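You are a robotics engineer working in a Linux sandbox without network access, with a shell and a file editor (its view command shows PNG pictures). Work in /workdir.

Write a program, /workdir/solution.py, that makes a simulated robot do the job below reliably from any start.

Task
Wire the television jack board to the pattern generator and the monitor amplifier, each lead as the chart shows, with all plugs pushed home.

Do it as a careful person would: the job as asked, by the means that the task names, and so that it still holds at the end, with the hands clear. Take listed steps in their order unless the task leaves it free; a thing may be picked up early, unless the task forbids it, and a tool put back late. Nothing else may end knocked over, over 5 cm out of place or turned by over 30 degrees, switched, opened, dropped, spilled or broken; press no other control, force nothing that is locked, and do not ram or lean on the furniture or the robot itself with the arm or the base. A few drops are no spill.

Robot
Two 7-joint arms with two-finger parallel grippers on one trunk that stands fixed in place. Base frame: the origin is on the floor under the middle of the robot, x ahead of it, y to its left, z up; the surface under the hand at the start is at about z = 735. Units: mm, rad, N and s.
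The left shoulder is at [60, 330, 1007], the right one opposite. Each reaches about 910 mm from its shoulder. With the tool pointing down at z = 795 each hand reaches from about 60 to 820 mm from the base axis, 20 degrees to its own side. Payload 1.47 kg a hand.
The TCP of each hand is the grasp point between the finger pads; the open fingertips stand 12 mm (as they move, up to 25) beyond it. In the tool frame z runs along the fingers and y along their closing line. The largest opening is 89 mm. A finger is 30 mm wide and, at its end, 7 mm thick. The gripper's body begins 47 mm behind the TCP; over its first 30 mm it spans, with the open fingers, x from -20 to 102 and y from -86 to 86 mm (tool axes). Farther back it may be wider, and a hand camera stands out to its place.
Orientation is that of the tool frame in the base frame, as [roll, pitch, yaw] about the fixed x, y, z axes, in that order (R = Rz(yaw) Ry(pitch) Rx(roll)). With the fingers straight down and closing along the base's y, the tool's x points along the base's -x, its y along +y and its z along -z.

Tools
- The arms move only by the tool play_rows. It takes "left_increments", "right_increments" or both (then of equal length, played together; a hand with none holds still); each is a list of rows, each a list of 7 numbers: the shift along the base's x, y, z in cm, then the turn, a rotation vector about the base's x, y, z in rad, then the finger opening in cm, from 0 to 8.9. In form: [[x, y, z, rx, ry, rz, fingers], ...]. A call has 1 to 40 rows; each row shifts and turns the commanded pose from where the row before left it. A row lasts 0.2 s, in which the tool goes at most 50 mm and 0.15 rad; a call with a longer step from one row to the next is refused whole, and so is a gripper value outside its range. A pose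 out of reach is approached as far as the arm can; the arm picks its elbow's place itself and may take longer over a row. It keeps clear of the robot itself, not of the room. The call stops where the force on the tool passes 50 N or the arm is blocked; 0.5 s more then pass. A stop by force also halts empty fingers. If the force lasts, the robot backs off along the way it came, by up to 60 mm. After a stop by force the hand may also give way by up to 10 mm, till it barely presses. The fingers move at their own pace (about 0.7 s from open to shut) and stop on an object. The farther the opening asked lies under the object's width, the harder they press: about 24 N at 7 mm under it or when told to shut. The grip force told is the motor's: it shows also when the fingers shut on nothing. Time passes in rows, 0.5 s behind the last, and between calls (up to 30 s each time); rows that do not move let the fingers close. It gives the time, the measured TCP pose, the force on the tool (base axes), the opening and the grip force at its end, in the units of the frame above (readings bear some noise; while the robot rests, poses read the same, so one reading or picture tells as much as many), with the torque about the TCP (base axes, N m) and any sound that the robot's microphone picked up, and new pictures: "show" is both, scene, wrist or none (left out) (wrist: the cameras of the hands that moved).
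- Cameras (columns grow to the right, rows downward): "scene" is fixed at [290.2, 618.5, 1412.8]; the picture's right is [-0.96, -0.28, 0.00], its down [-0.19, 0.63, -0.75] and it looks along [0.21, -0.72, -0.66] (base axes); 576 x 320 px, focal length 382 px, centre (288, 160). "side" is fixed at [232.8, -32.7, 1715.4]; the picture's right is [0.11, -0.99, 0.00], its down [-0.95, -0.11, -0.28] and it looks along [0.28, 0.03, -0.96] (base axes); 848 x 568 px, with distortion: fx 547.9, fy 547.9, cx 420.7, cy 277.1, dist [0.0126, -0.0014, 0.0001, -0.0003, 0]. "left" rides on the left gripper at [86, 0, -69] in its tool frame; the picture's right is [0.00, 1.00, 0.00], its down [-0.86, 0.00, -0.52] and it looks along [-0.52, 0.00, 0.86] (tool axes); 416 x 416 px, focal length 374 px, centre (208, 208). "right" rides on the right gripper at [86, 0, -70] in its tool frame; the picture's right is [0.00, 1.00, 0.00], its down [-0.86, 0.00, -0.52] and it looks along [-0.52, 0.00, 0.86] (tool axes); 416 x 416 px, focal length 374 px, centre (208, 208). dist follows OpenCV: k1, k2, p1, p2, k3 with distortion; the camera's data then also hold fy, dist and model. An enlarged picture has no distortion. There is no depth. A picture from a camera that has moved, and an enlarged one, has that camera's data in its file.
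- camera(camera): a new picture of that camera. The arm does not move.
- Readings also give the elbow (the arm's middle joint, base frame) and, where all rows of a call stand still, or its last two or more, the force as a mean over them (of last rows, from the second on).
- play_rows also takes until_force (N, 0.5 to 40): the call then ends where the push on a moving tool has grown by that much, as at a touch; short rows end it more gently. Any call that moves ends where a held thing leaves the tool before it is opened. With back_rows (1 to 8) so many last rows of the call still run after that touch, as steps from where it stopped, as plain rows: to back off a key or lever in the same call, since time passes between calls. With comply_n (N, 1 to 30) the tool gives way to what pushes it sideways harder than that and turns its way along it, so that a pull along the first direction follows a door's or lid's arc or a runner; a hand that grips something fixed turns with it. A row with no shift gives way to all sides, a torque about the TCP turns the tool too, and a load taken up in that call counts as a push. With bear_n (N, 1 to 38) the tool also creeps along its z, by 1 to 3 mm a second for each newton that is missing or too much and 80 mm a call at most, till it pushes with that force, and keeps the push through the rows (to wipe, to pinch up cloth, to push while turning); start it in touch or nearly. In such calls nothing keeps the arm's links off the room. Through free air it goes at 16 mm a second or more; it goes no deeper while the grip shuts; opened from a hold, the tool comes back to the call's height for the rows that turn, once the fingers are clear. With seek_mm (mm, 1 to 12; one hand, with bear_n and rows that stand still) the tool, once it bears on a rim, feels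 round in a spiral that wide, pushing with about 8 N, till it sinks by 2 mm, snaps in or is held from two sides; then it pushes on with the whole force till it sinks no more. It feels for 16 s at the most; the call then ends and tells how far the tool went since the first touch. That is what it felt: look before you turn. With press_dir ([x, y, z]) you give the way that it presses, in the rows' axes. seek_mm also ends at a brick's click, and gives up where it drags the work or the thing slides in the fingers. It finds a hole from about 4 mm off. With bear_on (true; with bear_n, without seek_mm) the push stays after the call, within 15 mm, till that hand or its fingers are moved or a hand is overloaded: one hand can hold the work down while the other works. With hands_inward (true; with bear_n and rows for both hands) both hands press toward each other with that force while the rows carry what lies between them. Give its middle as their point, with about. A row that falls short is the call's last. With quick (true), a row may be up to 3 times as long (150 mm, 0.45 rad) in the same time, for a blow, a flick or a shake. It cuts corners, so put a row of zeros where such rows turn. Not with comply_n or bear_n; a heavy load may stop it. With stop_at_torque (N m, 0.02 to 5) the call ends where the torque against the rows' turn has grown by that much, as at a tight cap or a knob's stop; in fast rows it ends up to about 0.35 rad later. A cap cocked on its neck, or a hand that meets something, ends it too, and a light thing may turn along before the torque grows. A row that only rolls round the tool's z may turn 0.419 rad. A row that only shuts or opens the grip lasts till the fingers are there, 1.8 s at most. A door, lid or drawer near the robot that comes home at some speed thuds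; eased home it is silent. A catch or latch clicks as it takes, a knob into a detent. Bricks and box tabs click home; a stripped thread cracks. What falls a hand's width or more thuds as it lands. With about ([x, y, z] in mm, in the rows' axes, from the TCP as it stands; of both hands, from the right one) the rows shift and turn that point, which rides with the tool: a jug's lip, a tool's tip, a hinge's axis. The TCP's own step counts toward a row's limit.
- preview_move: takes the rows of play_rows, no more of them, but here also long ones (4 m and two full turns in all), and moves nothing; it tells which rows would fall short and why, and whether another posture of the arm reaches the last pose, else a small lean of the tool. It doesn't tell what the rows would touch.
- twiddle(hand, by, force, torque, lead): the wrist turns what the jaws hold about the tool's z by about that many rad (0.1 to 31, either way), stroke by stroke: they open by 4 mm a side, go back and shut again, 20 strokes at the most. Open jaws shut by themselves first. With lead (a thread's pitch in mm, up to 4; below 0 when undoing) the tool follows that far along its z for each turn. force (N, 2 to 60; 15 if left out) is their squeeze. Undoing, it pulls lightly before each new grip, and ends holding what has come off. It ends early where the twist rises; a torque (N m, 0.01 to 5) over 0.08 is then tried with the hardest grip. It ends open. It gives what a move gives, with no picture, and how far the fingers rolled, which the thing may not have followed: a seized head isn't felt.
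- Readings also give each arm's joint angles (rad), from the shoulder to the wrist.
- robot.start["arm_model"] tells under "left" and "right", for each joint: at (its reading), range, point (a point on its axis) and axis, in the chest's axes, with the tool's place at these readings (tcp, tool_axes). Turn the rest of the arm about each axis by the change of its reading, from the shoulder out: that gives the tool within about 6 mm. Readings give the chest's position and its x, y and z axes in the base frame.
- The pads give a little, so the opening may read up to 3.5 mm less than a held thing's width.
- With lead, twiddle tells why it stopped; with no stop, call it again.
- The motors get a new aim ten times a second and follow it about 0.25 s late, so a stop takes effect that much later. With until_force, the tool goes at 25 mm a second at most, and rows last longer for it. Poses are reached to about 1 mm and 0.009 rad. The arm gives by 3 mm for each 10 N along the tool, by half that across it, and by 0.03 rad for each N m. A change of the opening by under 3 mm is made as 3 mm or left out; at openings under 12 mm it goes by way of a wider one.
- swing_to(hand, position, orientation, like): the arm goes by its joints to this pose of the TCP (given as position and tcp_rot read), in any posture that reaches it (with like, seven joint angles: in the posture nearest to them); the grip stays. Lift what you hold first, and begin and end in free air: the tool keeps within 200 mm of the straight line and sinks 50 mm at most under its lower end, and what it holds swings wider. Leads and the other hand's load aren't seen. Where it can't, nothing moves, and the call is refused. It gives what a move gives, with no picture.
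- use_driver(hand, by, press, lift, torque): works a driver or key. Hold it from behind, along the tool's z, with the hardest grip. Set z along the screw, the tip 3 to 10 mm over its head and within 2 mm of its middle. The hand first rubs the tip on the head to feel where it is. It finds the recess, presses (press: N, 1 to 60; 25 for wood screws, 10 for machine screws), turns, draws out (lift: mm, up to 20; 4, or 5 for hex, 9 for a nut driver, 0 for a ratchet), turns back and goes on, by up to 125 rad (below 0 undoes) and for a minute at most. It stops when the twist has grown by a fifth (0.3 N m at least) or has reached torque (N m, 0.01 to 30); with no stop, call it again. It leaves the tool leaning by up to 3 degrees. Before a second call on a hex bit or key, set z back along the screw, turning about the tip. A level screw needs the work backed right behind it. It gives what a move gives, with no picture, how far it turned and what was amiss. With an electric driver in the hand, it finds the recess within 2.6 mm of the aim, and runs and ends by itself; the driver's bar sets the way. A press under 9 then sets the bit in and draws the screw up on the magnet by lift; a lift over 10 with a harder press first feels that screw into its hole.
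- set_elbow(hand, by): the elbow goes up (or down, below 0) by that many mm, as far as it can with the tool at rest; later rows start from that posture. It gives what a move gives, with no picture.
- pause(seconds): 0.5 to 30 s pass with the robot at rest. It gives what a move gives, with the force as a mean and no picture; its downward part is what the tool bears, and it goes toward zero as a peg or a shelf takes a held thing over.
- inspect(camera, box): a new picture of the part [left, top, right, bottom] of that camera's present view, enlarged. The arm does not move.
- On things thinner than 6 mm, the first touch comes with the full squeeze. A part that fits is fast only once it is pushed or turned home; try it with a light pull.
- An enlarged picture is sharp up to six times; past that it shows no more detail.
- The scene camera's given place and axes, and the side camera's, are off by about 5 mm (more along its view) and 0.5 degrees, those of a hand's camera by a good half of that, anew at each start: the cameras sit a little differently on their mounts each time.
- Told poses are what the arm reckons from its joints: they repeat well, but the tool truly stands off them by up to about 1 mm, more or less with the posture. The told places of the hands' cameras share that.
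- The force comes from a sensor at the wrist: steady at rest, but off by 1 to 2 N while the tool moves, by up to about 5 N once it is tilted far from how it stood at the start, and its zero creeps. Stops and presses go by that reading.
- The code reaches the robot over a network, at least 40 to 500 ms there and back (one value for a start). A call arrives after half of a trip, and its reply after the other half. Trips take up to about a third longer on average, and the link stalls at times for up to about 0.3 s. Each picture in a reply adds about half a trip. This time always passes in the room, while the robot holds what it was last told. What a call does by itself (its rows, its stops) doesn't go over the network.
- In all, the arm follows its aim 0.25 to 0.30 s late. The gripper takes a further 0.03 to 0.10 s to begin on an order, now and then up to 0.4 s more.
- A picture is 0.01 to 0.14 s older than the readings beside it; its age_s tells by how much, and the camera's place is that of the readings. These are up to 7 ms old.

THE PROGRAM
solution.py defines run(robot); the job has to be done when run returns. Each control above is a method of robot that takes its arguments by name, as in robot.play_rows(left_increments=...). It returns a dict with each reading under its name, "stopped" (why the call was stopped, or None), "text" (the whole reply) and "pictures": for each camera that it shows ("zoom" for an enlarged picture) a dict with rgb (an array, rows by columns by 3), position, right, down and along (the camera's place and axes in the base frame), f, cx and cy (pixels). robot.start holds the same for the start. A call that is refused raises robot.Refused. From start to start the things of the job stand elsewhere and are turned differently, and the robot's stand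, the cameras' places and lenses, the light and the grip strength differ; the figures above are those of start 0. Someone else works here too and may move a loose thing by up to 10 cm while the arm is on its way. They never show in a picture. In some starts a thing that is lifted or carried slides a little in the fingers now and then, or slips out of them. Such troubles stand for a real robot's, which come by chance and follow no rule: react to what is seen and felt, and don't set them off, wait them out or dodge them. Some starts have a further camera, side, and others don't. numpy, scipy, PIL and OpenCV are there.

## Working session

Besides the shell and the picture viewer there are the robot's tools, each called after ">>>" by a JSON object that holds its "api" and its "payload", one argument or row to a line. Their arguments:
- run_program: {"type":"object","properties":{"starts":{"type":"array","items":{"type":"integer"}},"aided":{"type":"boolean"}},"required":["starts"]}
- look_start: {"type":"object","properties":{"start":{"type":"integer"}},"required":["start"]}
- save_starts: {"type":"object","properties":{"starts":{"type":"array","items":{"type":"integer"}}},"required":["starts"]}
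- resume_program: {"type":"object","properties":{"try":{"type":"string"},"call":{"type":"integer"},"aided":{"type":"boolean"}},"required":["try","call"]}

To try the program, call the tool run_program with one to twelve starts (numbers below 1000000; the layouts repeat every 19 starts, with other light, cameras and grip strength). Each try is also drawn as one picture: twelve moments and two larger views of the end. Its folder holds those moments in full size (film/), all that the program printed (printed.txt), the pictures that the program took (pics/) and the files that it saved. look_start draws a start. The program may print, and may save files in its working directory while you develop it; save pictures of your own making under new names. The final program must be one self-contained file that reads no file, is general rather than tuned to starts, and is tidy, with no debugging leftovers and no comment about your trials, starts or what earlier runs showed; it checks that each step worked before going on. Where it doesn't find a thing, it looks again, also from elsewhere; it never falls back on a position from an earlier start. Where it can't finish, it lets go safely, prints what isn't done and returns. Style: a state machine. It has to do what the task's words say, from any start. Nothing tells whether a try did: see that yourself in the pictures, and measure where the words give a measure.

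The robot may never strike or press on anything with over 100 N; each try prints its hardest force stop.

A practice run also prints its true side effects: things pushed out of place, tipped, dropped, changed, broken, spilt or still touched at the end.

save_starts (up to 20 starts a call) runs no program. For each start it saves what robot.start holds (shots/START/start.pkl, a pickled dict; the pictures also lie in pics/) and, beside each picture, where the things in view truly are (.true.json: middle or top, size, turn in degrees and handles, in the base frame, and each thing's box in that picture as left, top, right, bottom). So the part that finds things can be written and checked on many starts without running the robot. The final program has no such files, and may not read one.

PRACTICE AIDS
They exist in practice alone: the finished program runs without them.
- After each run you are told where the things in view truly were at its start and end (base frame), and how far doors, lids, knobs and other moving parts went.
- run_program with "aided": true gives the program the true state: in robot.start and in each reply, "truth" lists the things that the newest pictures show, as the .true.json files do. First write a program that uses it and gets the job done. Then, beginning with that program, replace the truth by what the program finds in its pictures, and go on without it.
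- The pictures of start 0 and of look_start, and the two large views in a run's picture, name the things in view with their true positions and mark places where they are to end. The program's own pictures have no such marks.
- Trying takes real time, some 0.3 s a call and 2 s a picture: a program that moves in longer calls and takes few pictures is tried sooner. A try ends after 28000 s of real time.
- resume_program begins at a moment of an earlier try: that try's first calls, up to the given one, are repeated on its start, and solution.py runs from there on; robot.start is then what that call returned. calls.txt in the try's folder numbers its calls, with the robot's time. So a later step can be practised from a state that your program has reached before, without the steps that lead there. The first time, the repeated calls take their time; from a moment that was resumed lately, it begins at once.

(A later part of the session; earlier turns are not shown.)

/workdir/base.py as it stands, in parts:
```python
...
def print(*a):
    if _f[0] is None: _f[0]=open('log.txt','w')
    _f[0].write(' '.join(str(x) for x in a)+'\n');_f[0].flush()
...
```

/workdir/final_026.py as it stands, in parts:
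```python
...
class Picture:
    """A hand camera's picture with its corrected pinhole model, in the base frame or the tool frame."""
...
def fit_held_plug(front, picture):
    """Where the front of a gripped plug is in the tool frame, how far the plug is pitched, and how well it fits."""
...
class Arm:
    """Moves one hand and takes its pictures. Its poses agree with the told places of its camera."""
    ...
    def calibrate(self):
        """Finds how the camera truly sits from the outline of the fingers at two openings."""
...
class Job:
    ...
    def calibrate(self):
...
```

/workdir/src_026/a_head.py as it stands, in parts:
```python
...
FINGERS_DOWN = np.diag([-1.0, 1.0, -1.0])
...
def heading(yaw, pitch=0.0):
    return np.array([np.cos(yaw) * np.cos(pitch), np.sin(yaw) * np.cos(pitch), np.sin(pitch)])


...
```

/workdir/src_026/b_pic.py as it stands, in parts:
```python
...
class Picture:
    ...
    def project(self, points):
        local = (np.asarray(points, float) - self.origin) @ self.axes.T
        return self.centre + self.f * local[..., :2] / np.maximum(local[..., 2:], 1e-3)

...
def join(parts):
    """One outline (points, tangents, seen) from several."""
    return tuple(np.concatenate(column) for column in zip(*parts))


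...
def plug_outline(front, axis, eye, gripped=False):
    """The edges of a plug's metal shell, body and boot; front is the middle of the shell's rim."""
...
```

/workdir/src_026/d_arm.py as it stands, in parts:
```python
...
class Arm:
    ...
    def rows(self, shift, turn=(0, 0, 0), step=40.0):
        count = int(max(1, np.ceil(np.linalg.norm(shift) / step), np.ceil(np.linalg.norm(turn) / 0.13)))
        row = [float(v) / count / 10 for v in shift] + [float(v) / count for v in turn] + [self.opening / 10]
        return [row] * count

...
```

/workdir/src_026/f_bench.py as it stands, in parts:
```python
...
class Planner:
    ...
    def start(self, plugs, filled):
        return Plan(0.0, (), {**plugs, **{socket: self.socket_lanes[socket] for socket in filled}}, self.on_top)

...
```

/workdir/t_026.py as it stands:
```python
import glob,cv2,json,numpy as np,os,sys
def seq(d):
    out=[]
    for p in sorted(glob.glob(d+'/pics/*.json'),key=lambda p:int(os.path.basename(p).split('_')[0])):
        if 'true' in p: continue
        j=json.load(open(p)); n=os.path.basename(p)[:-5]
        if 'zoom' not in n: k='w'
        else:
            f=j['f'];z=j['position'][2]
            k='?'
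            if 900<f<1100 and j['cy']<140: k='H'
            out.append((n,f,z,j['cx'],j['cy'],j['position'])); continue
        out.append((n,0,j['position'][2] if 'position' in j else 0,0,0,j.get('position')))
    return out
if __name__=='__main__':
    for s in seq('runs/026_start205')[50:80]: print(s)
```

View /workdir/v/odd.png

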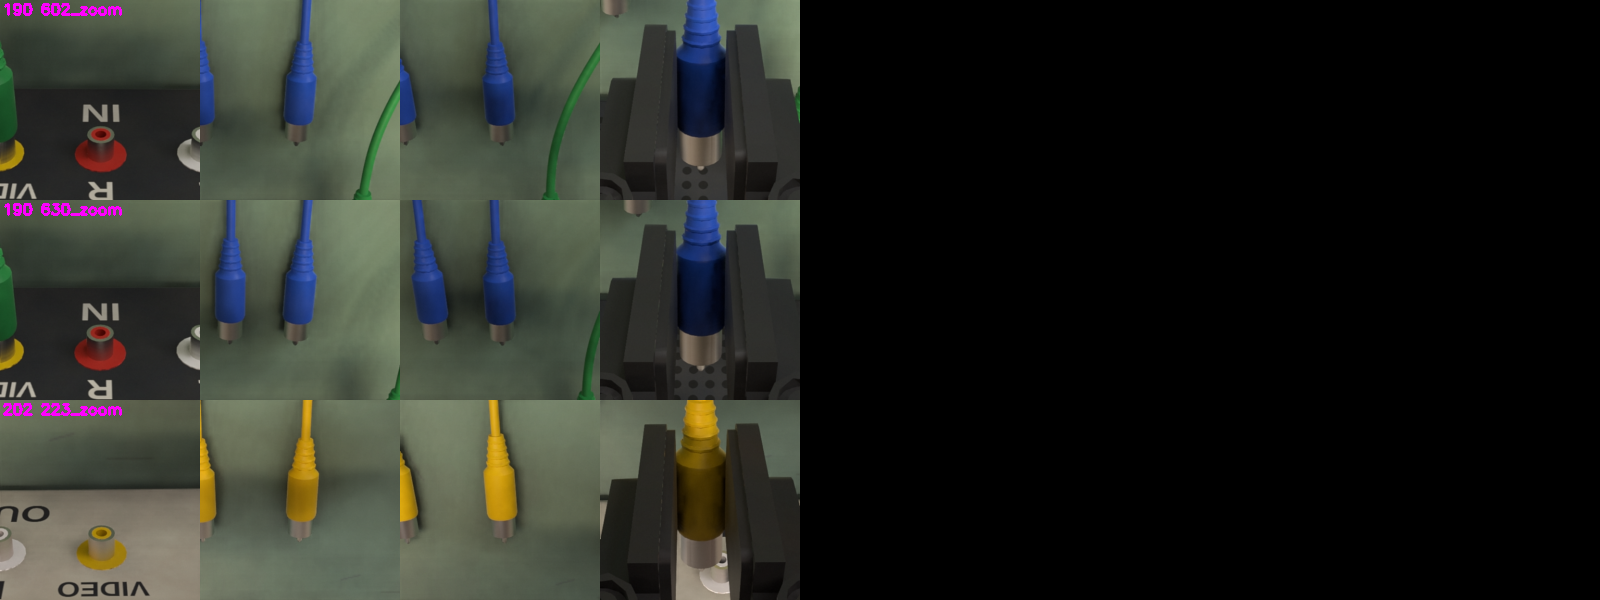

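```bash
cd /workdir && cat > t_026b.py <<'E'
from t_026 import *
import final_026 as S, re
np.set_printoptions(precision=2,suppress=True,linewidth=200)
def data(d,n):
    j=json.load(open(f'{d}/pics/{n}.json')); j['rgb']=cv2.imread(f'{d}/pics/{n}.png')[...,::-1]; return j
def calibs(d):
    q=seq(d); idx=[i for i,s in enumerate(q) if 0<s[1]<450][:2]
    res=[]
    for i in idx:
        a=S.Arm.__new__(S.Arm); a.mount_error=np.zeros(6); it=iter(q[i:i+5])
        a.grip=lambda o:None
        a.zoom=lambda p,h,in_tool=False,a=a,it=it: S.Picture(data(d,next(it)[0]),a.mount_error,True)
        ok=a.calibrate(); res.append(a.mount_error); print('calib',ok,a.mount_error*[1,1,1,1e3,1e3,1e3])
    return res
if __name__=='__main__':
  for st in sys.argv[1:]:
    d='runs/026_start'+st; me=calibs(d)
    H=[s for s in seq(d) if 0<s[1]<1800 and s[4]<30 and s[2]<915 and int(s[0].split('_')[0])>105]
    for s in H:
        r=[S.fit_held_plug(np.array([-24,0,18.5]),S.Picture(data(d,s[0]),m,True)) for m in me]
        f,p,q=min(r,key=lambda r:abs(r[0][1]))
        print(st,s[0],s[3],f,'%.1f %.2f'%(p*57.3,q))
E
python3 t_026b.py 190; python3 t_026b.py 202 | head -14
```

```text
calib True [-1.   -0.32  2.72 -3.03 -3.66 -3.71]
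calib True [ 0.27 -0.67 -2.33  0.89 -0.58  2.29]
190 139_zoom 213.7 [-22.15  -0.04  19.59] 0.4 0.95
190 143_zoom 213.7 [-22.14   0.    19.6 ] 0.4 0.88
190 145_zoom 213.7 [-22.15  -0.02  19.6 ] 0.4 0.89
190 192_zoom 213.7 [-23.3   -0.16  18.93] 0.1 0.75
190 195_zoom 213.7 [-23.3   -0.05  18.93] 0.1 0.86
190 197_zoom 213.7 [-23.29  -0.1   18.95] 0.1 0.80
190 250_zoom 205.3 [-22.69  -0.02  19.22] -0.5 0.88
190 253_zoom 205.3 [-22.94  -0.01  19.15] 0.3 0.82
190 255_zoom 205.3 [-22.85  -0.02  19.16] 0.1 0.84
190 330_zoom 205.3 [-23.12   0.07  19.05] 0.1 0.84
190 333_zoom 205.3 [-23.13   0.02  19.03] 0.1 0.80
190 336_zoom 205.3 [-23.12   0.06  19.05] 0.1 0.84
190 386_zoom 213.7 [-22.51  -0.03  19.37] 0.3 0.84
190 389_zoom 213.7 [-22.52   0.02  19.35] 0.3 0.84
190 391_zoom 213.7 [-22.51  -0.01  19.36] 0.3 0.87
190 463_zoom 205.3 [-23.05  -0.02  19.  ] 0.6 0.83
190 470_zoom 205.3 [-23.06  -0.02  19.  ] 0.6 0.88
190 472_zoom 205.3 [-23.06  -0.02  19.01] 0.5 0.87
190 516_zoom 205.3 [-23.23   0.03  18.87] 1.1 0.91
190 519_zoom 205.3 [-23.56  -0.02  18.84] 1.9 0.92
190 521_zoom 205.3 [-23.23  -0.    18.87] 1.1 0.89
190 565_zoom 213.7 [-22.98   0.05  19.11] 0.4 0.88
190 568_zoom 213.7 [-22.96   0.03  19.14] 0.3 0.87
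190 570_zoom 213.7 [-22.68   0.02  19.25] -0.6 0.84
190 617_zoom 213.7 [-23.66   0.04  18.7 ] 16.6 0.86
190 645_zoom 213.7 [-23.55   0.06  18.7 ] 18.1 0.91
190 673_zoom 213.7 [-20.56  -0.06  20.6 ] 0.2 0.58
190 676_zoom 213.7 [-20.59  -0.09  20.56] 0.5 0.67
190 678_zoom 213.7 [-22.82  -0.22  19.2 ] 18.6 0.65
190 727_zoom 213.7 [-22.82  -0.01  19.2 ] 0.2 0.86
190 733_zoom 213.7 [-22.82  -0.01  19.2 ] 0.3 0.83
190 736_zoom 213.7 [-22.8    0.01  19.22] 0.2 0.84
190 776_zoom 213.7 [-23.13  -0.02  19.05] 0.5 0.86
190 782_zoom 213.7 [-23.01   0.03  19.08] 0.2 0.82
190 784_zoom 213.7 [-23.01   0.01  19.06] 0.3 0.86
190 825_zoom 205.3 [-22.48  -0.02  19.38] 0.4 0.87
190 831_zoom 205.3 [-22.49  -0.02  19.37] 0.4 0.84
190 833_zoom 205.3 [-22.49  -0.02  19.37] 0.4 0.84
calib True [-2.48  0.43  1.66 -1.98 -1.19 -7.59]
calib True [ 1.4   4.06  1.7   0.27  1.29 -2.49]
202 137_zoom 221.9 [-22.99   0.    19.1 ] 0.1 0.88
202 140_zoom 221.9 [-23.82   0.05  18.62] 2.1 0.86
202 142_zoom 221.9 [-23.8   -0.01  18.64] 2.1 0.87
202 191_zoom 221.9 [-22.8    0.01  19.23] 0.5 0.87
202 194_zoom 221.9 [-22.79   0.01  19.24] 0.5 0.84
202 196_zoom 221.9 [-22.67   0.01  19.28] 0.2 0.83
202 240_zoom 188.6 [-23.76   0.    18.55] 13.0 0.89
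202 269_zoom 188.6 [-22.83  -0.02  19.18] 0.4 0.83
202 273_zoom 188.6 [-22.84  -0.01  19.17] 0.4 0.89
202 275_zoom 188.6 [-22.84  -0.01  19.17] 0.4 0.89
202 349_zoom 188.6 [-22.85   0.03  19.14] 0.4 0.87
202 352_zoom 188.6 [-22.97  -0.01  19.11] 0.7 0.82
```

```bash
cd /workdir && python3 - <<'E'
from t_026b import *
d='runs/026_start190'; me=calibs(d)
top=[];bot=[]
for n in (617,645,673,678,727):
    r=[(S.fit_held_plug(np.array([-24,0,18.5]),S.Picture(data(d,f'{n}_zoom'),m,True)),m) for m in me]
    (f,p,q),m=min(r,key=lambda r:abs(r[0][0][1]))
    P=S.Picture(data(d,f'{n}_zoom'),m,True)
    im=(255*(P.rgb/255)**0.55).astype(np.uint8)[...,::-1].copy()
    top.append(im[:,60:360].copy())
    pts=P.project(S.plug_outline(f,S.FINGERS_DOWN@S.heading(0,p),P.origin,True)[0])
    for x,y in pts: cv2.circle(im,(int(x),int(y)),1,(0,255,255),-1)
    cv2.putText(im,'%d %.1f %.2f'%(n,p*57.3,q),(62,14),0,0.5,(255,0,255),2)
    bot.append(im[:,60:360])
cv2.imwrite('v/h190.png',np.vstack([np.hstack(top),np.hstack(bot)]))
E
sed -n '620,665p' runs/026_start190/calls.txt | tr '\n' ';'
```

```text
calib True [-1.   -0.32  2.72 -3.03 -3.66 -3.71]
calib True [ 0.27 -0.67 -2.33  0.89 -0.58  2.29]
620 1039.1 s inspect;621 1041.6 s play_rows;622 1041.8 s inspect;623 1042.2 s inspect;624 1043.1 s play_rows;625 1043.9 s play_rows;626 1044.8 s play_rows;627 1046.4 s play_rows;628 1047.2 s play_rows;629 1048.1 s play_rows;630 1048.9 s play_rows;631 1049.8 s play_rows;632 1050.6 s play_rows;633 1051.4 s play_rows;634 1052.3 s play_rows;635 1053.1 s play_rows;636 1053.9 s play_rows;637 1054.8 s play_rows;638 1055.6 s play_rows;639 1056.5 s play_rows;640 1057.3 s play_rows;641 1059.7 s play_rows;642 1061.6 s play_rows;643 1063.7 s play_rows;644 1065.6 s play_rows;645 1065.8 s inspect;646 1076.0 s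 play_rows;647 1076.1 s camera;648 1078.8 s play_rows;649 1079.0 s camera;650 1082.3 s play_rows;651 1083.8 s play_rows;652 1085.9 s swing_to;653 1087.9 s play_rows;654 1088.1 s inspect;655 1090.8 s play_rows;656 1091.0 s inspect;657 1092.5 s play_rows;658 1092.6 s inspect;659 1094.8 s play_rows;660 1099.4 s play_rows;661 1101.4 s play_rows;662 1102.6 s play_rows;663 1103.4 s play_rows;664 1106.3 s play_rows;665 1107.1 s play_rows;
```

View /workdir/v/h190.png

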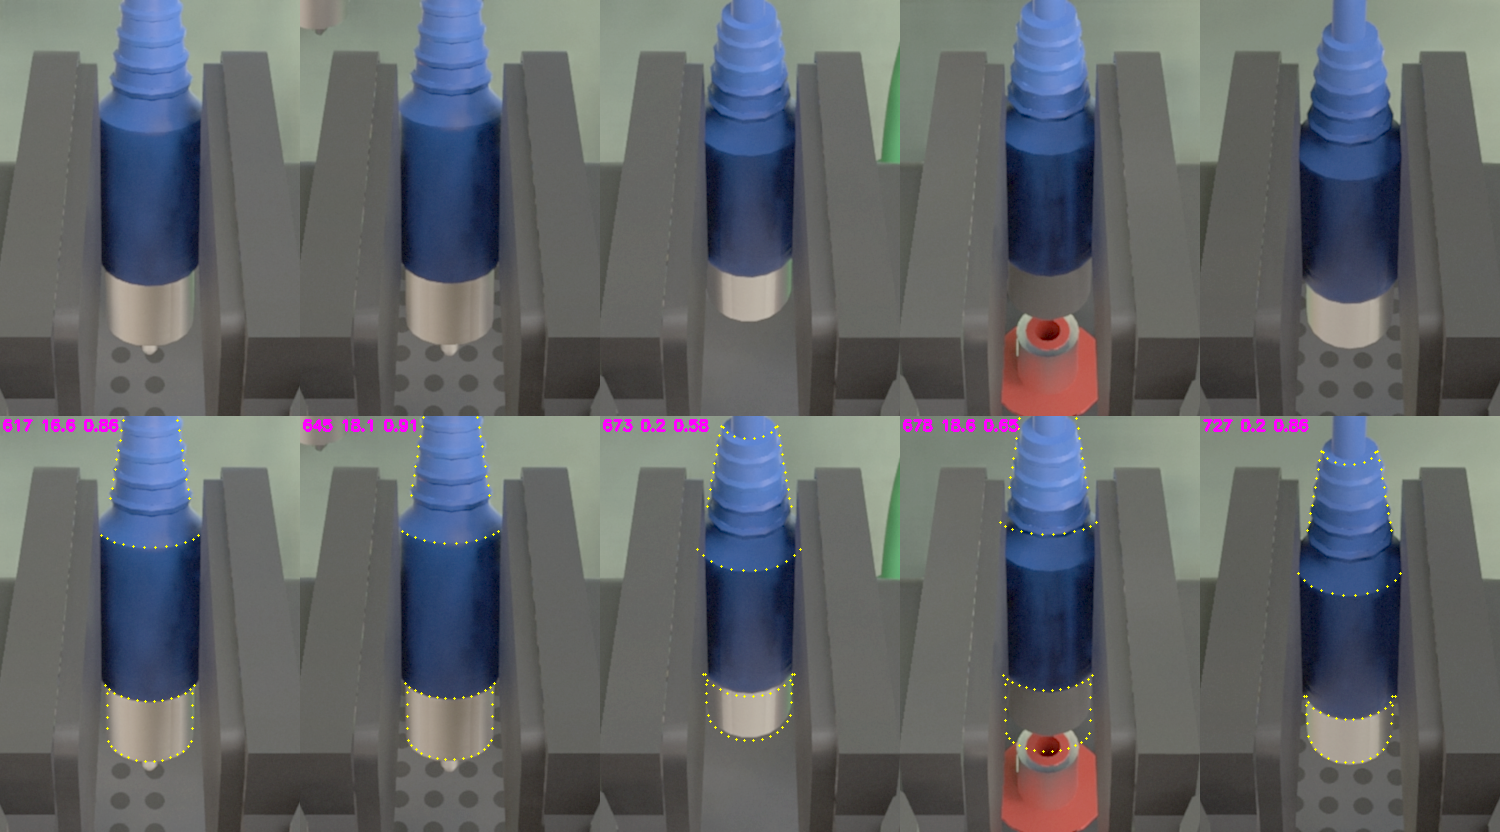

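```bash
cd /workdir && cmp solution.py final_026.py && python3 -c "
print([(s,s%19) for s in [47501,123503,251564,380006,456007,570008,665009,718312,834567,902211,31415,999331]])"
```

```text
[(47501, 1), (123503, 3), (251564, 4), (380006, 6), (456007, 7), (570008, 8), (665009, 9), (718312, 17), (834567, 11), (902211, 15), (31415, 8), (999331, 7)]
```

>>> {"api": "run_program", "payload": {
  "starts": [47501,123503,251564,380006,456007,570008,665009,718312,834567,902211,31415,999331]
}}

```text
start 47501: the program ran to its end; ended at 1527 s after 780 calls; force stops 0; side effects: none; picture: runs/027_start47501/film.png
truly, at the start (base frame, mm): yellow patch lead middle [398.0, 192.0, 748.0]; yellow patch plug middle [523.0, 214.0, 752.0], turned -90.0 degrees; yellow patch plug middle [523.0, 170.0, 752.0], turned -90.0 degrees; white patch lead middle [398.0, -132.0, 748.0]; white patch plug middle [522.0, -110.0, 752.0], turned -90.0 degrees; white patch plug middle [522.0, -154.0, 752.0], turned -90.0 degrees; red patch lead middle [398.0, 300.0, 748.0]; red patch plug middle [523.0, 322.0, 752.0], turned -90.0 degrees; red patch plug middle [523.0, 278.0, 752.0], turned -90.0 degrees; green patch lead middle [398.0, -24.0, 748.0]; green patch plug middle [522.0, -2.0, 752.0], turned -90.0 degrees; green patch plug middle [522.0, -46.0, 752.0], turned -90.0 degrees; grey patch lead middle [398.0, 84.0, 748.0]; grey patch plug middle [523.0, 106.0, 752.0], turned -90.0 degrees; grey patch plug middle [523.0, 62.0, 752.0], turned -90.0 degrees; blue patch lead middle [398.0, -240.0, 748.0]
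truly, at the end (base frame, mm): yellow patch lead middle [456.0, 184.0, 766.0]; yellow patch plug middle [573.0, 255.0, 788.0], turned -90.0 degrees; yellow patch plug middle [574.0, 108.0, 788.0], turned -90.0 degrees; white patch lead middle [466.0, 148.0, 766.0]; white patch plug middle [574.0, 80.0, 788.0], turned -90.0 degrees; white patch plug middle [573.0, 223.0, 788.0], turned -90.0 degrees; red patch lead middle [465.0, 121.0, 768.0]; red patch plug middle [574.0, 52.0, 788.0], turned -90.0 degrees; red patch plug middle [573.0, 191.0, 788.0], turned -90.0 degrees; green patch lead middle [461.0, -91.0, 767.0]; green patch plug middle [574.0, 8.0, 788.0], turned -90.0 degrees; green patch plug middle [573.0, -195.0, 788.0], turned -90.0 degrees; grey patch lead middle [461.0, -71.0, 768.0]; grey patch plug middle [573.0, -131.0, 788.0], turned -90.0 degrees; grey patch plug middle [574.0, -20.0, 788.0], turned -90.0 degrees; blue patch lead middle [462.0, -105.0, 766.0]
All twelve plugs are home.

start 123503: the program ran to its end; ended at 1305 s after 751 calls; force stops 0; side effects: none; picture: runs/027_start123503/film.png
truly, at the start (base frame, mm): yellow patch lead middle [348.0, 142.0, 748.0]; yellow patch plug middle [473.0, 164.0, 752.0], turned -90.0 degrees; yellow patch plug middle [473.0, 120.0, 752.0], turned -90.0 degrees; white patch lead middle [348.0, -182.0, 748.0]; white patch plug middle [472.0, -160.0, 752.0], turned -90.0 degrees; white patch plug middle [472.0, -204.0, 752.0], turned -90.0 degrees; red patch lead middle [348.0, 250.0, 748.0]; red patch plug middle [473.0, 272.0, 752.0], turned -90.0 degrees; red patch plug middle [473.0, 228.0, 752.0], turned -90.0 degrees; green patch lead middle [348.0,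 -74.0, 748.0]; green patch plug middle [472.0, -52.0, 752.0], turned -90.0 degrees; green patch plug middle [472.0, -96.0, 752.0], turned -90.0 degrees; grey patch lead middle [348.0, 34.0, 748.0]; grey patch plug middle [473.0, 56.0, 752.0], turned -90.0 degrees; grey patch plug middle [472.0, 12.0, 752.0], turned -90.0 degrees; blue patch lead middle [348.0, -290.0, 748.0]
truly, at the end (base frame, mm): yellow patch lead middle [405.0, 135.0, 766.0]; yellow patch plug middle [523.0, 205.0, 788.0], turned -90.0 degrees; yellow patch plug middle [523.0, 58.0, 788.0], turned -90.0 degrees; white patch lead middle [416.0, 98.0, 766.0]; white patch plug middle [523.0, 30.0, 788.0], turned -90.0 degrees; white patch plug middle [523.0, 173.0, 788.0], turned -90.0 degrees; red patch lead middle [414.0, 72.0, 768.0]; red patch plug middle [523.0, 2.0, 788.0], turned -90.0 degrees; red patch plug middle [523.0, 141.0, 788.0], turned -90.0 degrees; green patch lead middle [411.0, -142.0, 767.0]; green patch plug middle [523.0, -42.0, 788.0], turned -90.0 degrees; green patch plug middle [523.0, -245.0, 788.0], turned -90.0 degrees; grey patch lead middle [410.0, -121.0, 768.0]; grey patch plug middle [523.0, -181.0, 788.0], turned -90.0 degrees; grey patch plug middle [523.0, -70.0, 788.0], turned -90.0 degrees; blue patch lead middle [412.0, -155.0, 766.0]
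All twelve plugs are home.

start 251564: the program ran to its end; ended at 1629 s after 769 calls; force stops 0; side effects: none; picture: runs/027_start251564/film.png
truly, at the start (base frame, mm): yellow patch lead middle [398.0, 142.0, 748.0]; yellow patch plug middle [523.0, 164.0, 752.0], turned -90.0 degrees; yellow patch plug middle [523.0, 120.0, 752.0], turned -90.0 degrees; white patch lead middle [398.0, -182.0, 748.0]; white patch plug middle [522.0, -160.0, 752.0], turned -90.0 degrees; white patch plug middle [522.0, -204.0, 752.0], turned -90.0 degrees; red patch lead middle [398.0, 250.0, 748.0]; red patch plug middle [523.0, 272.0, 752.0], turned -90.0 degrees; red patch plug middle [523.0, 228.0, 752.0], turned -90.0 degrees; green patch lead middle [398.0, -74.0, 748.0]; green patch plug middle [522.0, -52.0, 752.0], turned -90.0 degrees; green patch plug middle [522.0, -96.0, 752.0], turned -90.0 degrees; grey patch lead middle [398.0, 34.0, 748.0]; grey patch plug middle [523.0, 56.0, 752.0], turned -90.0 degrees; grey patch plug middle [522.0, 12.0, 752.0], turned -90.0 degrees; blue patch lead middle [398.0, -290.0, 748.0]
truly, at the end (base frame, mm): yellow patch lead middle [456.0, 134.0, 766.0]; yellow patch plug middle [573.0, 205.0, 788.0], turned -90.0 degrees; yellow patch plug middle [574.0, 58.0, 788.0], turned -90.0 degrees; white patch lead middle [466.0, 98.0, 766.0]; white patch plug middle [574.0, 30.0, 788.0], turned -90.0 degrees; white patch plug middle [573.0, 173.0, 788.0], turned -90.0 degrees; red patch lead middle [465.0, 71.0, 768.0]; red patch plug middle [574.0, 2.0, 788.0], turned -90.0 degrees; red patch plug middle [573.0, 141.0, 788.0], turned -90.0 degrees; green patch lead middle [461.0, -141.0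, 767.0]; green patch plug middle [574.0, -42.0, 788.0], turned -90.0 degrees; green patch plug middle [573.0, -245.0, 788.0], turned -90.0 degrees; grey patch lead middle [461.0, -121.0, 768.0]; grey patch plug middle [573.0, -181.0, 788.0], turned -90.0 degrees; grey patch plug middle [574.0, -70.0, 788.0], turned -90.0 degrees; blue patch lead middle [462.0, -155.0, 766.0]
All twelve plugs are home.

start 380006: the program ran to its end; ended at 1321 s after 766 calls; force stops 0; side effects: none; picture: runs/027_start380006/film.png
truly, at the start (base frame, mm): yellow patch lead middle [398.0, 92.0, 748.0]; yellow patch plug middle [523.0, 114.0, 752.0], turned -90.0 degrees; yellow patch plug middle [523.0, 70.0, 752.0], turned -90.0 degrees; white patch lead middle [398.0, -232.0, 748.0]; white patch plug middle [522.0, -210.0, 752.0], turned -90.0 degrees; white patch plug middle [522.0, -254.0, 752.0], turned -90.0 degrees; red patch lead middle [398.0, 200.0, 748.0]; red patch plug middle [523.0, 222.0, 752.0], turned -90.0 degrees; red patch plug middle [523.0, 178.0, 752.0], turned -90.0 degrees; green patch lead middle [398.0, -124.0, 748.0]; green patch plug middle [522.0, -102.0, 752.0], turned -90.0 degrees; green patch plug middle [522.0, -146.0, 752.0], turned -90.0 degrees; grey patch lead middle [398.0, -16.0, 748.0]; grey patch plug middle [522.0, 6.0, 752.0], turned -90.0 degrees; grey patch plug middle [522.0, -38.0, 752.0], turned -90.0 degrees; blue patch lead middle [398.0, -340.0, 748.0]
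truly, at the end (base frame, mm): yellow patch lead middle [455.0, 85.0, 766.0]; yellow patch plug middle [573.0, 155.0, 788.0], turned -90.0 degrees; yellow patch plug middle [573.0, 8.0, 788.0], turned -90.0 degrees; white patch lead middle [466.0, 48.0, 766.0]; white patch plug middle [573.0, -20.0, 788.0], turned -90.0 degrees; white patch plug middle [573.0, 123.0, 788.0], turned -90.0 degrees; red patch lead middle [464.0, 22.0, 768.0]; red patch plug middle [573.0, -48.0, 788.0], turned -90.0 degrees; red patch plug middle [573.0, 91.0, 788.0], turned -90.0 degrees; green patch lead middle [461.0, -191.0, 767.0]; green patch plug middle [573.0, -92.0, 788.0], turned -90.0 degrees; green patch plug middle [573.0, -295.0, 788.0], turned -90.0 degrees; grey patch lead middle [460.0, -171.0, 768.0]; grey patch plug middle [573.0, -231.0, 788.0], turned -90.0 degrees; grey patch plug middle [573.0, -120.0, 788.0], turned -90.0 degrees; blue patch lead middle [462.0, -205.0, 766.0]
All twelve plugs are home.

start 456007: the program ran to its end; ended at 1340 s after 723 calls; force stops 0; side effects: none; picture: runs/027_start456007/film.png
truly, at the start (base frame, mm): yellow patch lead middle [398.0, 92.0, 748.0]; yellow patch plug middle [523.0, 114.0, 752.0], turned -90.0 degrees; yellow patch plug middle [523.0, 70.0, 752.0], turned -90.0 degrees; white patch lead middle [398.0, -232.0, 748.0]; white patch plug middle [522.0, -210.0, 752.0], turned -90.0 degrees; white patch plug middle [522.0, -254.0, 752.0], turned -90.0 degrees; red patch lead middle [398.0, 200.0, 748.0]; red patch plug middle [523.0, 222.0, 752.0], turned -90.0 degrees; red patch plug middle [523.0, 178.0, 752.0], turned -90.0 degrees; green patch lead middle [398.0, -124.0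, 748.0]; green patch plug middle [522.0, -102.0, 752.0], turned -90.0 degrees; green patch plug middle [522.0, -146.0, 752.0], turned -90.0 degrees; grey patch lead middle [398.0, -16.0, 748.0]; grey patch plug middle [522.0, 6.0, 752.0], turned -90.0 degrees; grey patch plug middle [522.0, -38.0, 752.0], turned -90.0 degrees; blue patch lead middle [398.0, -340.0, 748.0]
truly, at the end (base frame, mm): yellow patch lead middle [455.0, 84.0, 766.0]; yellow patch plug middle [573.0, 155.0, 788.0], turned -90.0 degrees; yellow patch plug middle [573.0, 8.0, 788.0], turned -90.0 degrees; white patch lead middle [466.0, 48.0, 766.0]; white patch plug middle [573.0, -20.0, 788.0], turned -90.0 degrees; white patch plug middle [573.0, 123.0, 788.0], turned -90.0 degrees; red patch lead middle [464.0, 22.0, 769.0]; red patch plug middle [573.0, -48.0, 788.0], turned -90.0 degrees; red patch plug middle [573.0, 91.0, 788.0], turned -90.0 degrees; green patch lead middle [461.0, -192.0, 767.0]; green patch plug middle [573.0, -92.0, 788.0], turned -90.0 degrees; green patch plug middle [573.0, -295.0, 788.0], turned -90.0 degrees; grey patch lead middle [460.0, -171.0, 767.0]; grey patch plug middle [573.0, -231.0, 788.0], turned -90.0 degrees; grey patch plug middle [573.0, -120.0, 788.0], turned -90.0 degrees; blue patch lead middle [462.0, -205.0, 766.0]
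All twelve plugs are home.

start 570008: the program ran to its end; ended at 1381 s after 739 calls; force stops 0; side effects: none; picture: runs/027_start570008/film.png
truly, at the start (base frame, mm): yellow patch lead middle [398.0, 192.0, 748.0]; yellow patch plug middle [522.0, 214.0, 752.0], turned -90.0 degrees; yellow patch plug middle [522.0, 170.0, 752.0], turned -90.0 degrees; white patch lead middle [398.0, -132.0, 748.0]; white patch plug middle [522.0, -110.0, 752.0], turned -90.0 degrees; white patch plug middle [522.0, -154.0, 752.0], turned -90.0 degrees; red patch lead middle [398.0, 300.0, 748.0]; red patch plug middle [522.0, 322.0, 752.0], turned -90.0 degrees; red patch plug middle [522.0, 278.0, 752.0], turned -90.0 degrees; green patch lead middle [398.0, -24.0, 748.0]; green patch plug middle [522.0, -2.0, 752.0], turned -90.0 degrees; green patch plug middle [522.0, -46.0, 752.0], turned -90.0 degrees; grey patch lead middle [398.0, 84.0, 748.0]; grey patch plug middle [522.0, 106.0, 752.0], turned -90.0 degrees; grey patch plug middle [522.0, 62.0, 752.0], turned -90.0 degrees; blue patch lead middle [398.0, -240.0, 748.0]
truly, at the end (base frame, mm): yellow patch lead middle [455.0, 185.0, 766.0]; yellow patch plug middle [573.0, 255.0, 788.0], turned -90.0 degrees; yellow patch plug middle [573.0, 108.0, 788.0], turned -90.0 degrees; white patch lead middle [466.0, 149.0, 766.0]; white patch plug middle [573.0, 80.0, 788.0], turned -90.0 degrees; white patch plug middle [573.0, 223.0, 788.0], turned -90.0 degrees; red patch lead middle [464.0, 121.0, 768.0]; red patch plug middle [573.0, 52.0, 788.0], turned -90.0 degrees; red patch plug middle [573.0, 191.0, 788.0], turned -90.0 degrees; green patch lead middle [461.0, -91.0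, 767.0]; green patch plug middle [573.0, 8.0, 788.0], turned -90.0 degrees; green patch plug middle [573.0, -195.0, 788.0], turned -90.0 degrees; grey patch lead middle [461.0, -71.0, 768.0]; grey patch plug middle [573.0, -131.0, 788.0], turned -90.0 degrees; grey patch plug middle [573.0, -20.0, 788.0], turned -90.0 degrees; blue patch lead middle [462.0, -104.0, 766.0]
All twelve plugs are home.

start 665009: the program ran to its end; ended at 1234 s after 738 calls; force stops 0; side effects: none; picture: runs/027_start665009/film.png
truly, at the start (base frame, mm): yellow patch lead middle [448.0, 242.0, 748.0]; yellow patch plug middle [572.0, 264.0, 752.0], turned -90.0 degrees; yellow patch plug middle [572.0, 220.0, 752.0], turned -90.0 degrees; white patch lead middle [448.0, -82.0, 748.0]; white patch plug middle [572.0, -60.0, 752.0], turned -90.0 degrees; white patch plug middle [572.0, -104.0, 752.0], turned -90.0 degrees; red patch lead middle [448.0, 350.0, 748.0]; red patch plug middle [572.0, 372.0, 752.0], turned -90.0 degrees; red patch plug middle [572.0, 328.0, 752.0], turned -90.0 degrees; green patch lead middle [448.0, 26.0, 748.0]; green patch plug middle [572.0, 48.0, 752.0], turned -90.0 degrees; green patch plug middle [572.0, 4.0, 752.0], turned -90.0 degrees; grey patch lead middle [448.0, 134.0, 748.0]; grey patch plug middle [572.0, 156.0, 752.0], turned -90.0 degrees; grey patch plug middle [572.0, 112.0, 752.0], turned -90.0 degrees; blue patch lead middle [448.0, -190.0, 748.0]
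truly, at the end (base frame, mm): yellow patch lead middle [505.0, 234.0, 766.0]; yellow patch plug middle [623.0, 305.0, 788.0], turned -90.0 degrees; yellow patch plug middle [623.0, 158.0, 788.0], turned -90.0 degrees; white patch lead middle [516.0, 199.0, 766.0]; white patch plug middle [623.0, 130.0, 788.0], turned -90.0 degrees; white patch plug middle [623.0, 273.0, 788.0], turned -90.0 degrees; red patch lead middle [514.0, 172.0, 768.0]; red patch plug middle [623.0, 102.0, 788.0], turned -90.0 degrees; red patch plug middle [623.0, 241.0, 788.0], turned -90.0 degrees; green patch lead middle [511.0, -41.0, 767.0]; green patch plug middle [623.0, 58.0, 788.0], turned -90.0 degrees; green patch plug middle [623.0, -145.0, 788.0], turned -90.0 degrees; grey patch lead middle [510.0, -22.0, 768.0]; grey patch plug middle [623.0, -81.0, 788.0], turned -90.0 degrees; grey patch plug middle [623.0, 30.0, 788.0], turned -90.0 degrees; blue patch lead middle [512.0, -55.0, 766.0]
All twelve plugs are home.

start 718312: the program ran to its end; ended at 1364 s after 763 calls; force stops 0; side effects: none; picture: runs/027_start718312/film.png
truly, at the start (base frame, mm): yellow patch lead middle [495.0, 195.0, 748.0]; yellow patch plug middle [619.0, 218.0, 752.0], turned -90.0 degrees; yellow patch plug middle [620.0, 174.0, 752.0], turned -90.0 degrees; white patch lead middle [496.0, -129.0, 748.0]; white patch plug middle [621.0, -106.0, 752.0], turned -90.0 degrees; white patch plug middle [621.0, -150.0, 752.0], turned -90.0 degrees; red patch lead middle [494.0, 303.0, 748.0]; red patch plug middle [619.0, 326.0, 752.0], turned -90.0 degrees; red patch plug middle [619.0, 282.0, 752.0], turned -90.0 degrees; green patch lead middle [496.0,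 -21.0, 748.0]; green patch plug middle [620.0, 2.0, 752.0], turned -90.0 degrees; green patch plug middle [621.0, -42.0, 752.0], turned -90.0 degrees; grey patch lead middle [495.0, 87.0, 748.0]; grey patch plug middle [620.0, 110.0, 752.0], turned -90.0 degrees; grey patch plug middle [620.0, 66.0, 752.0], turned -90.0 degrees; blue patch lead middle [497.0, -237.0, 748.0]
truly, at the end (base frame, mm): yellow patch lead middle [552.0, 188.0, 766.0]; yellow patch plug middle [669.0, 259.0, 788.0], turned -90.0 degrees; yellow patch plug middle [670.0, 112.0, 788.0], turned -90.0 degrees; white patch lead middle [563.0, 152.0, 766.0]; white patch plug middle [671.0, 84.0, 788.0], turned -90.0 degrees; white patch plug middle [670.0, 227.0, 788.0], turned -90.0 degrees; red patch lead middle [561.0, 125.0, 768.0]; red patch plug middle [671.0, 56.0, 788.0], turned -90.0 degrees; red patch plug middle [670.0, 195.0, 788.0], turned -90.0 degrees; green patch lead middle [559.0, -87.0, 767.0]; green patch plug middle [671.0, 12.0, 788.0], turned -90.0 degrees; green patch plug middle [671.0, -191.0, 788.0], turned -90.0 degrees; grey patch lead middle [558.0, -68.0, 768.0]; grey patch plug middle [671.0, -127.0, 788.0], turned -90.0 degrees; grey patch plug middle [671.0, -16.0, 788.0], turned -90.0 degrees; blue patch lead middle [560.0, -101.0, 766.0]
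All twelve plugs are home.

start 834567: the program ran to its end; ended at 1370 s after 714 calls; force stops 0; side effects: none; picture: runs/027_start834567/film.png
truly, at the start (base frame, mm): yellow patch lead middle [398.0, 92.0, 748.0]; yellow patch plug middle [523.0, 114.0, 752.0], turned -90.0 degrees; yellow patch plug middle [523.0, 70.0, 752.0], turned -90.0 degrees; white patch lead middle [398.0, -232.0, 748.0]; white patch plug middle [522.0, -210.0, 752.0], turned -90.0 degrees; white patch plug middle [522.0, -254.0, 752.0], turned -90.0 degrees; red patch lead middle [398.0, 200.0, 748.0]; red patch plug middle [523.0, 222.0, 752.0], turned -90.0 degrees; red patch plug middle [523.0, 178.0, 752.0], turned -90.0 degrees; green patch lead middle [398.0, -124.0, 748.0]; green patch plug middle [522.0, -102.0, 752.0], turned -90.0 degrees; green patch plug middle [522.0, -146.0, 752.0], turned -90.0 degrees; grey patch lead middle [398.0, -16.0, 748.0]; grey patch plug middle [522.0, 6.0, 752.0], turned -90.0 degrees; grey patch plug middle [522.0, -38.0, 752.0], turned -90.0 degrees; blue patch lead middle [398.0, -340.0, 748.0]
truly, at the end (base frame, mm): yellow patch lead middle [455.0, 84.0, 766.0]; yellow patch plug middle [573.0, 155.0, 788.0], turned -90.0 degrees; yellow patch plug middle [573.0, 8.0, 788.0], turned -90.0 degrees; white patch lead middle [466.0, 48.0, 766.0]; white patch plug middle [573.0, -20.0, 788.0], turned -90.0 degrees; white patch plug middle [573.0, 123.0, 788.0], turned -90.0 degrees; red patch lead middle [464.0, 21.0, 768.0]; red patch plug middle [573.0, -48.0, 788.0], turned -90.0 degrees; red patch plug middle [573.0, 91.0, 788.0], turned -90.0 degrees; green patch lead middle [461.0, -192.0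, 767.0]; green patch plug middle [573.0, -92.0, 788.0], turned -90.0 degrees; green patch plug middle [573.0, -295.0, 788.0], turned -90.0 degrees; grey patch lead middle [461.0, -174.0, 767.0]; grey patch plug middle [573.0, -231.0, 788.0], turned -90.0 degrees; grey patch plug middle [573.0, -120.0, 788.0], turned -90.0 degrees; blue patch lead middle [462.0, -207.0, 767.0]
All twelve plugs are home.

start 902211: the program ran to its end; ended at 1317 s after 741 calls; force stops 0; side effects: none; picture: runs/027_start902211/film.png
truly, at the start (base frame, mm): yellow patch lead middle [498.0, 192.0, 748.0]; yellow patch plug middle [623.0, 214.0, 752.0], turned -90.0 degrees; yellow patch plug middle [623.0, 170.0, 752.0], turned -90.0 degrees; white patch lead middle [498.0, -132.0, 748.0]; white patch plug middle [622.0, -110.0, 752.0], turned -90.0 degrees; white patch plug middle [622.0, -154.0, 752.0], turned -90.0 degrees; red patch lead middle [498.0, 300.0, 748.0]; red patch plug middle [623.0, 322.0, 752.0], turned -90.0 degrees; red patch plug middle [623.0, 278.0, 752.0], turned -90.0 degrees; green patch lead middle [498.0, -24.0, 748.0]; green patch plug middle [622.0, -2.0, 752.0], turned -90.0 degrees; green patch plug middle [622.0, -46.0, 752.0], turned -90.0 degrees; grey patch lead middle [498.0, 84.0, 748.0]; grey patch plug middle [623.0, 106.0, 752.0], turned -90.0 degrees; grey patch plug middle [623.0, 62.0, 752.0], turned -90.0 degrees; blue patch lead middle [498.0, -240.0, 748.0]
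truly, at the end (base frame, mm): yellow patch lead middle [555.0, 184.0, 765.0]; yellow patch plug middle [673.0, 255.0, 788.0], turned -90.0 degrees; yellow patch plug middle [673.0, 108.0, 788.0], turned -90.0 degrees; white patch lead middle [566.0, 150.0, 765.0]; white patch plug middle [673.0, 80.0, 788.0], turned -90.0 degrees; white patch plug middle [673.0, 223.0, 788.0], turned -90.0 degrees; red patch lead middle [565.0, 120.0, 767.0]; red patch plug middle [673.0, 52.0, 788.0], turned -90.0 degrees; red patch plug middle [673.0, 191.0, 788.0], turned -90.0 degrees; green patch lead middle [561.0, -92.0, 767.0]; green patch plug middle [673.0, 8.0, 788.0], turned -90.0 degrees; green patch plug middle [673.0, -195.0, 788.0], turned -90.0 degrees; grey patch lead middle [560.0, -71.0, 768.0]; grey patch plug middle [673.0, -131.0, 788.0], turned -90.0 degrees; grey patch plug middle [673.0, -20.0, 788.0], turned -90.0 degrees; blue patch lead middle [562.0, -104.0, 766.0]
All twelve plugs are home.

start 31415: the program ran to its end; ended at 1362 s after 774 calls; force stops 0; side effects: none; picture: runs/027_start31415/film.png
truly, at the start (base frame, mm): yellow patch lead middle [398.0, 192.0, 748.0]; yellow patch plug middle [523.0, 214.0, 752.0], turned -90.0 degrees; yellow patch plug middle [523.0, 170.0, 752.0], turned -90.0 degrees; white patch lead middle [398.0, -132.0, 748.0]; white patch plug middle [522.0, -110.0, 752.0], turned -90.0 degrees; white patch plug middle [522.0, -154.0, 752.0], turned -90.0 degrees; red patch lead middle [398.0, 300.0, 748.0]; red patch plug middle [523.0, 322.0, 752.0], turned -90.0 degrees; red patch plug middle [523.0, 278.0, 752.0], turned -90.0 degrees; green patch lead middle [398.0, -24.0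, 748.0]; green patch plug middle [522.0, -2.0, 752.0], turned -90.0 degrees; green patch plug middle [522.0, -46.0, 752.0], turned -90.0 degrees; grey patch lead middle [398.0, 84.0, 748.0]; grey patch plug middle [523.0, 106.0, 752.0], turned -90.0 degrees; grey patch plug middle [523.0, 62.0, 752.0], turned -90.0 degrees; blue patch lead middle [398.0, -240.0, 748.0]
truly, at the end (base frame, mm): yellow patch lead middle [455.0, 185.0, 766.0]; yellow patch plug middle [573.0, 255.0, 788.0], turned -90.0 degrees; yellow patch plug middle [573.0, 108.0, 788.0], turned -90.0 degrees; white patch lead middle [466.0, 148.0, 766.0]; white patch plug middle [573.0, 80.0, 788.0], turned -90.0 degrees; white patch plug middle [573.0, 223.0, 788.0], turned -90.0 degrees; red patch lead middle [464.0, 121.0, 768.0]; red patch plug middle [573.0, 52.0, 788.0], turned -90.0 degrees; red patch plug middle [573.0, 191.0, 788.0], turned -90.0 degrees; green patch lead middle [461.0, -91.0, 767.0]; green patch plug middle [573.0, 8.0, 788.0], turned -90.0 degrees; green patch plug middle [573.0, -195.0, 788.0], turned -90.0 degrees; grey patch lead middle [461.0, -71.0, 768.0]; grey patch plug middle [573.0, -131.0, 788.0], turned -90.0 degrees; grey patch plug middle [573.0, -20.0, 788.0], turned -90.0 degrees; blue patch lead middle [462.0, -104.0, 766.0]
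All twelve plugs are home.

start 999331: the program ran to its end; ended at 1437 s after 757 calls; force stops 0; side effects: none; picture: runs/027_start999331/film.png
truly, at the start (base frame, mm): yellow patch lead middle [398.0, 92.0, 748.0]; yellow patch plug middle [523.0, 114.0, 752.0], turned -90.0 degrees; yellow patch plug middle [523.0, 70.0, 752.0], turned -90.0 degrees; white patch lead middle [398.0, -232.0, 748.0]; white patch plug middle [522.0, -210.0, 752.0], turned -90.0 degrees; white patch plug middle [522.0, -254.0, 752.0], turned -90.0 degrees; red patch lead middle [398.0, 200.0, 748.0]; red patch plug middle [523.0, 222.0, 752.0], turned -90.0 degrees; red patch plug middle [523.0, 178.0, 752.0], turned -90.0 degrees; green patch lead middle [398.0, -124.0, 748.0]; green patch plug middle [522.0, -102.0, 752.0], turned -90.0 degrees; green patch plug middle [522.0, -146.0, 752.0], turned -90.0 degrees; grey patch lead middle [398.0, -16.0, 748.0]; grey patch plug middle [522.0, 6.0, 752.0], turned -90.0 degrees; grey patch plug middle [522.0, -38.0, 752.0], turned -90.0 degrees; blue patch lead middle [398.0, -340.0, 748.0]
truly, at the end (base frame, mm): yellow patch lead middle [455.0, 84.0, 766.0]; yellow patch plug middle [573.0, 155.0, 788.0], turned -90.0 degrees; yellow patch plug middle [573.0, 8.0, 788.0], turned -90.0 degrees; white patch lead middle [466.0, 49.0, 766.0]; white patch plug middle [573.0, -20.0, 788.0], turned -90.0 degrees; white patch plug middle [573.0, 123.0, 788.0], turned -90.0 degrees; red patch lead middle [464.0, 22.0, 769.0]; red patch plug middle [573.0, -48.0, 788.0], turned -90.0 degrees; red patch plug middle [573.0, 91.0, 788.0], turned -90.0 degrees; green patch lead middle [461.0, -192.0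, 767.0]; green patch plug middle [573.0, -92.0, 788.0], turned -90.0 degrees; green patch plug middle [573.0, -295.0, 788.0], turned -90.0 degrees; grey patch lead middle [460.0, -171.0, 768.0]; grey patch plug middle [573.0, -231.0, 788.0], turned -90.0 degrees; grey patch plug middle [573.0, -120.0, 788.0], turned -90.0 degrees; blue patch lead middle [462.0, -204.0, 766.0]
All twelve plugs are home.
```

```bash
cd /workdir && python3 - <<'E'
from t_026 import *
import re
ims=[];rows=[]
for d in sorted(glob.glob('runs/027_*')):
    S=seq(d); name=d.split('start')[1]
    def k(s):
        n,f,z,cx,cy,p=s
        if f==0: return ' '
        if f>1800: return 'm'
        if cy<30 and z<915: return 'H'
        if 925<z<936: return 's'
        if 940<z<952: return 'p'
        return '?'
    t=''.join(map(k,S)); i=t.index(' spp') if ' spp' in t else 0
    j=t.find(' pp '); i=min(i,j) if j>30 else i
    print(name,re.sub(' +',' ',t[i:]).replace('sppHHHms','.'))
    r=np.hstack([cv2.resize(cv2.imread(d+'/pics/'+s[0]+'.png'),(130,130),interpolation=cv2.INTER_AREA) for s in S[-12:]])
    cv2.putText(r,name,(2,14),0,0.5,(255,0,255),2); rows.append(r)
    for m in re.finditer(r'\S+',t):
        if m.start()>i and m.group() not in ('sppHHHms','pp','s'*12,'sppHHHms'+'s'*12):
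            r=[cv2.resize(cv2.imread(d+'/pics/'+s[0]+'.png'),(200,200),interpolation=cv2.INTER_AREA) for s in S[m.start():m.end()]][:9]
            r+= [np.zeros((200,200,3),np.uint8)]*(9-len(r))
            r=np.hstack(r);cv2.putText(r,name+' '+S[m.start()][0],(2,14),0,0.5,(255,0,255),2);ims.append(r)
cv2.imwrite('v/fin_c.png',np.vstack(rows))
cv2.imwrite('v/odd2.png',np.vstack(ims) if ims else np.zeros((9,9,3),np.uint8))
E
```

```text
123503  . . . pp . . . . . sppH?Hms . pp . .ssssssssssss
251564  . . . pp . . pp . . . . . . .ssssssssssss
31415  . . . pp . . pp . . . . . pp . .ssssssssssss
380006  . . . pp . . . . . . . pp . .ssssssssssss
456007  . . . pp . . . . . . . . .ssssssssssss
47501  . . . pp . . pp . . . . . pp . .ssssssssssss
570008  . . . pp . . pp . . . . . . .ssssssssssss
665009  . . . pp . . pp . . . . . . .ssssssssssss
718312  . . . pp . pp . pp . . . . . pp . .ssssssssssss
834567  . . . pp . . . . . . . . .ssssssssssss
902211  . . . pp . pp . pp . . . . . . .ssssssssssss
999331  . . . pp . . . . . . . pp . .ssssssssssss
```

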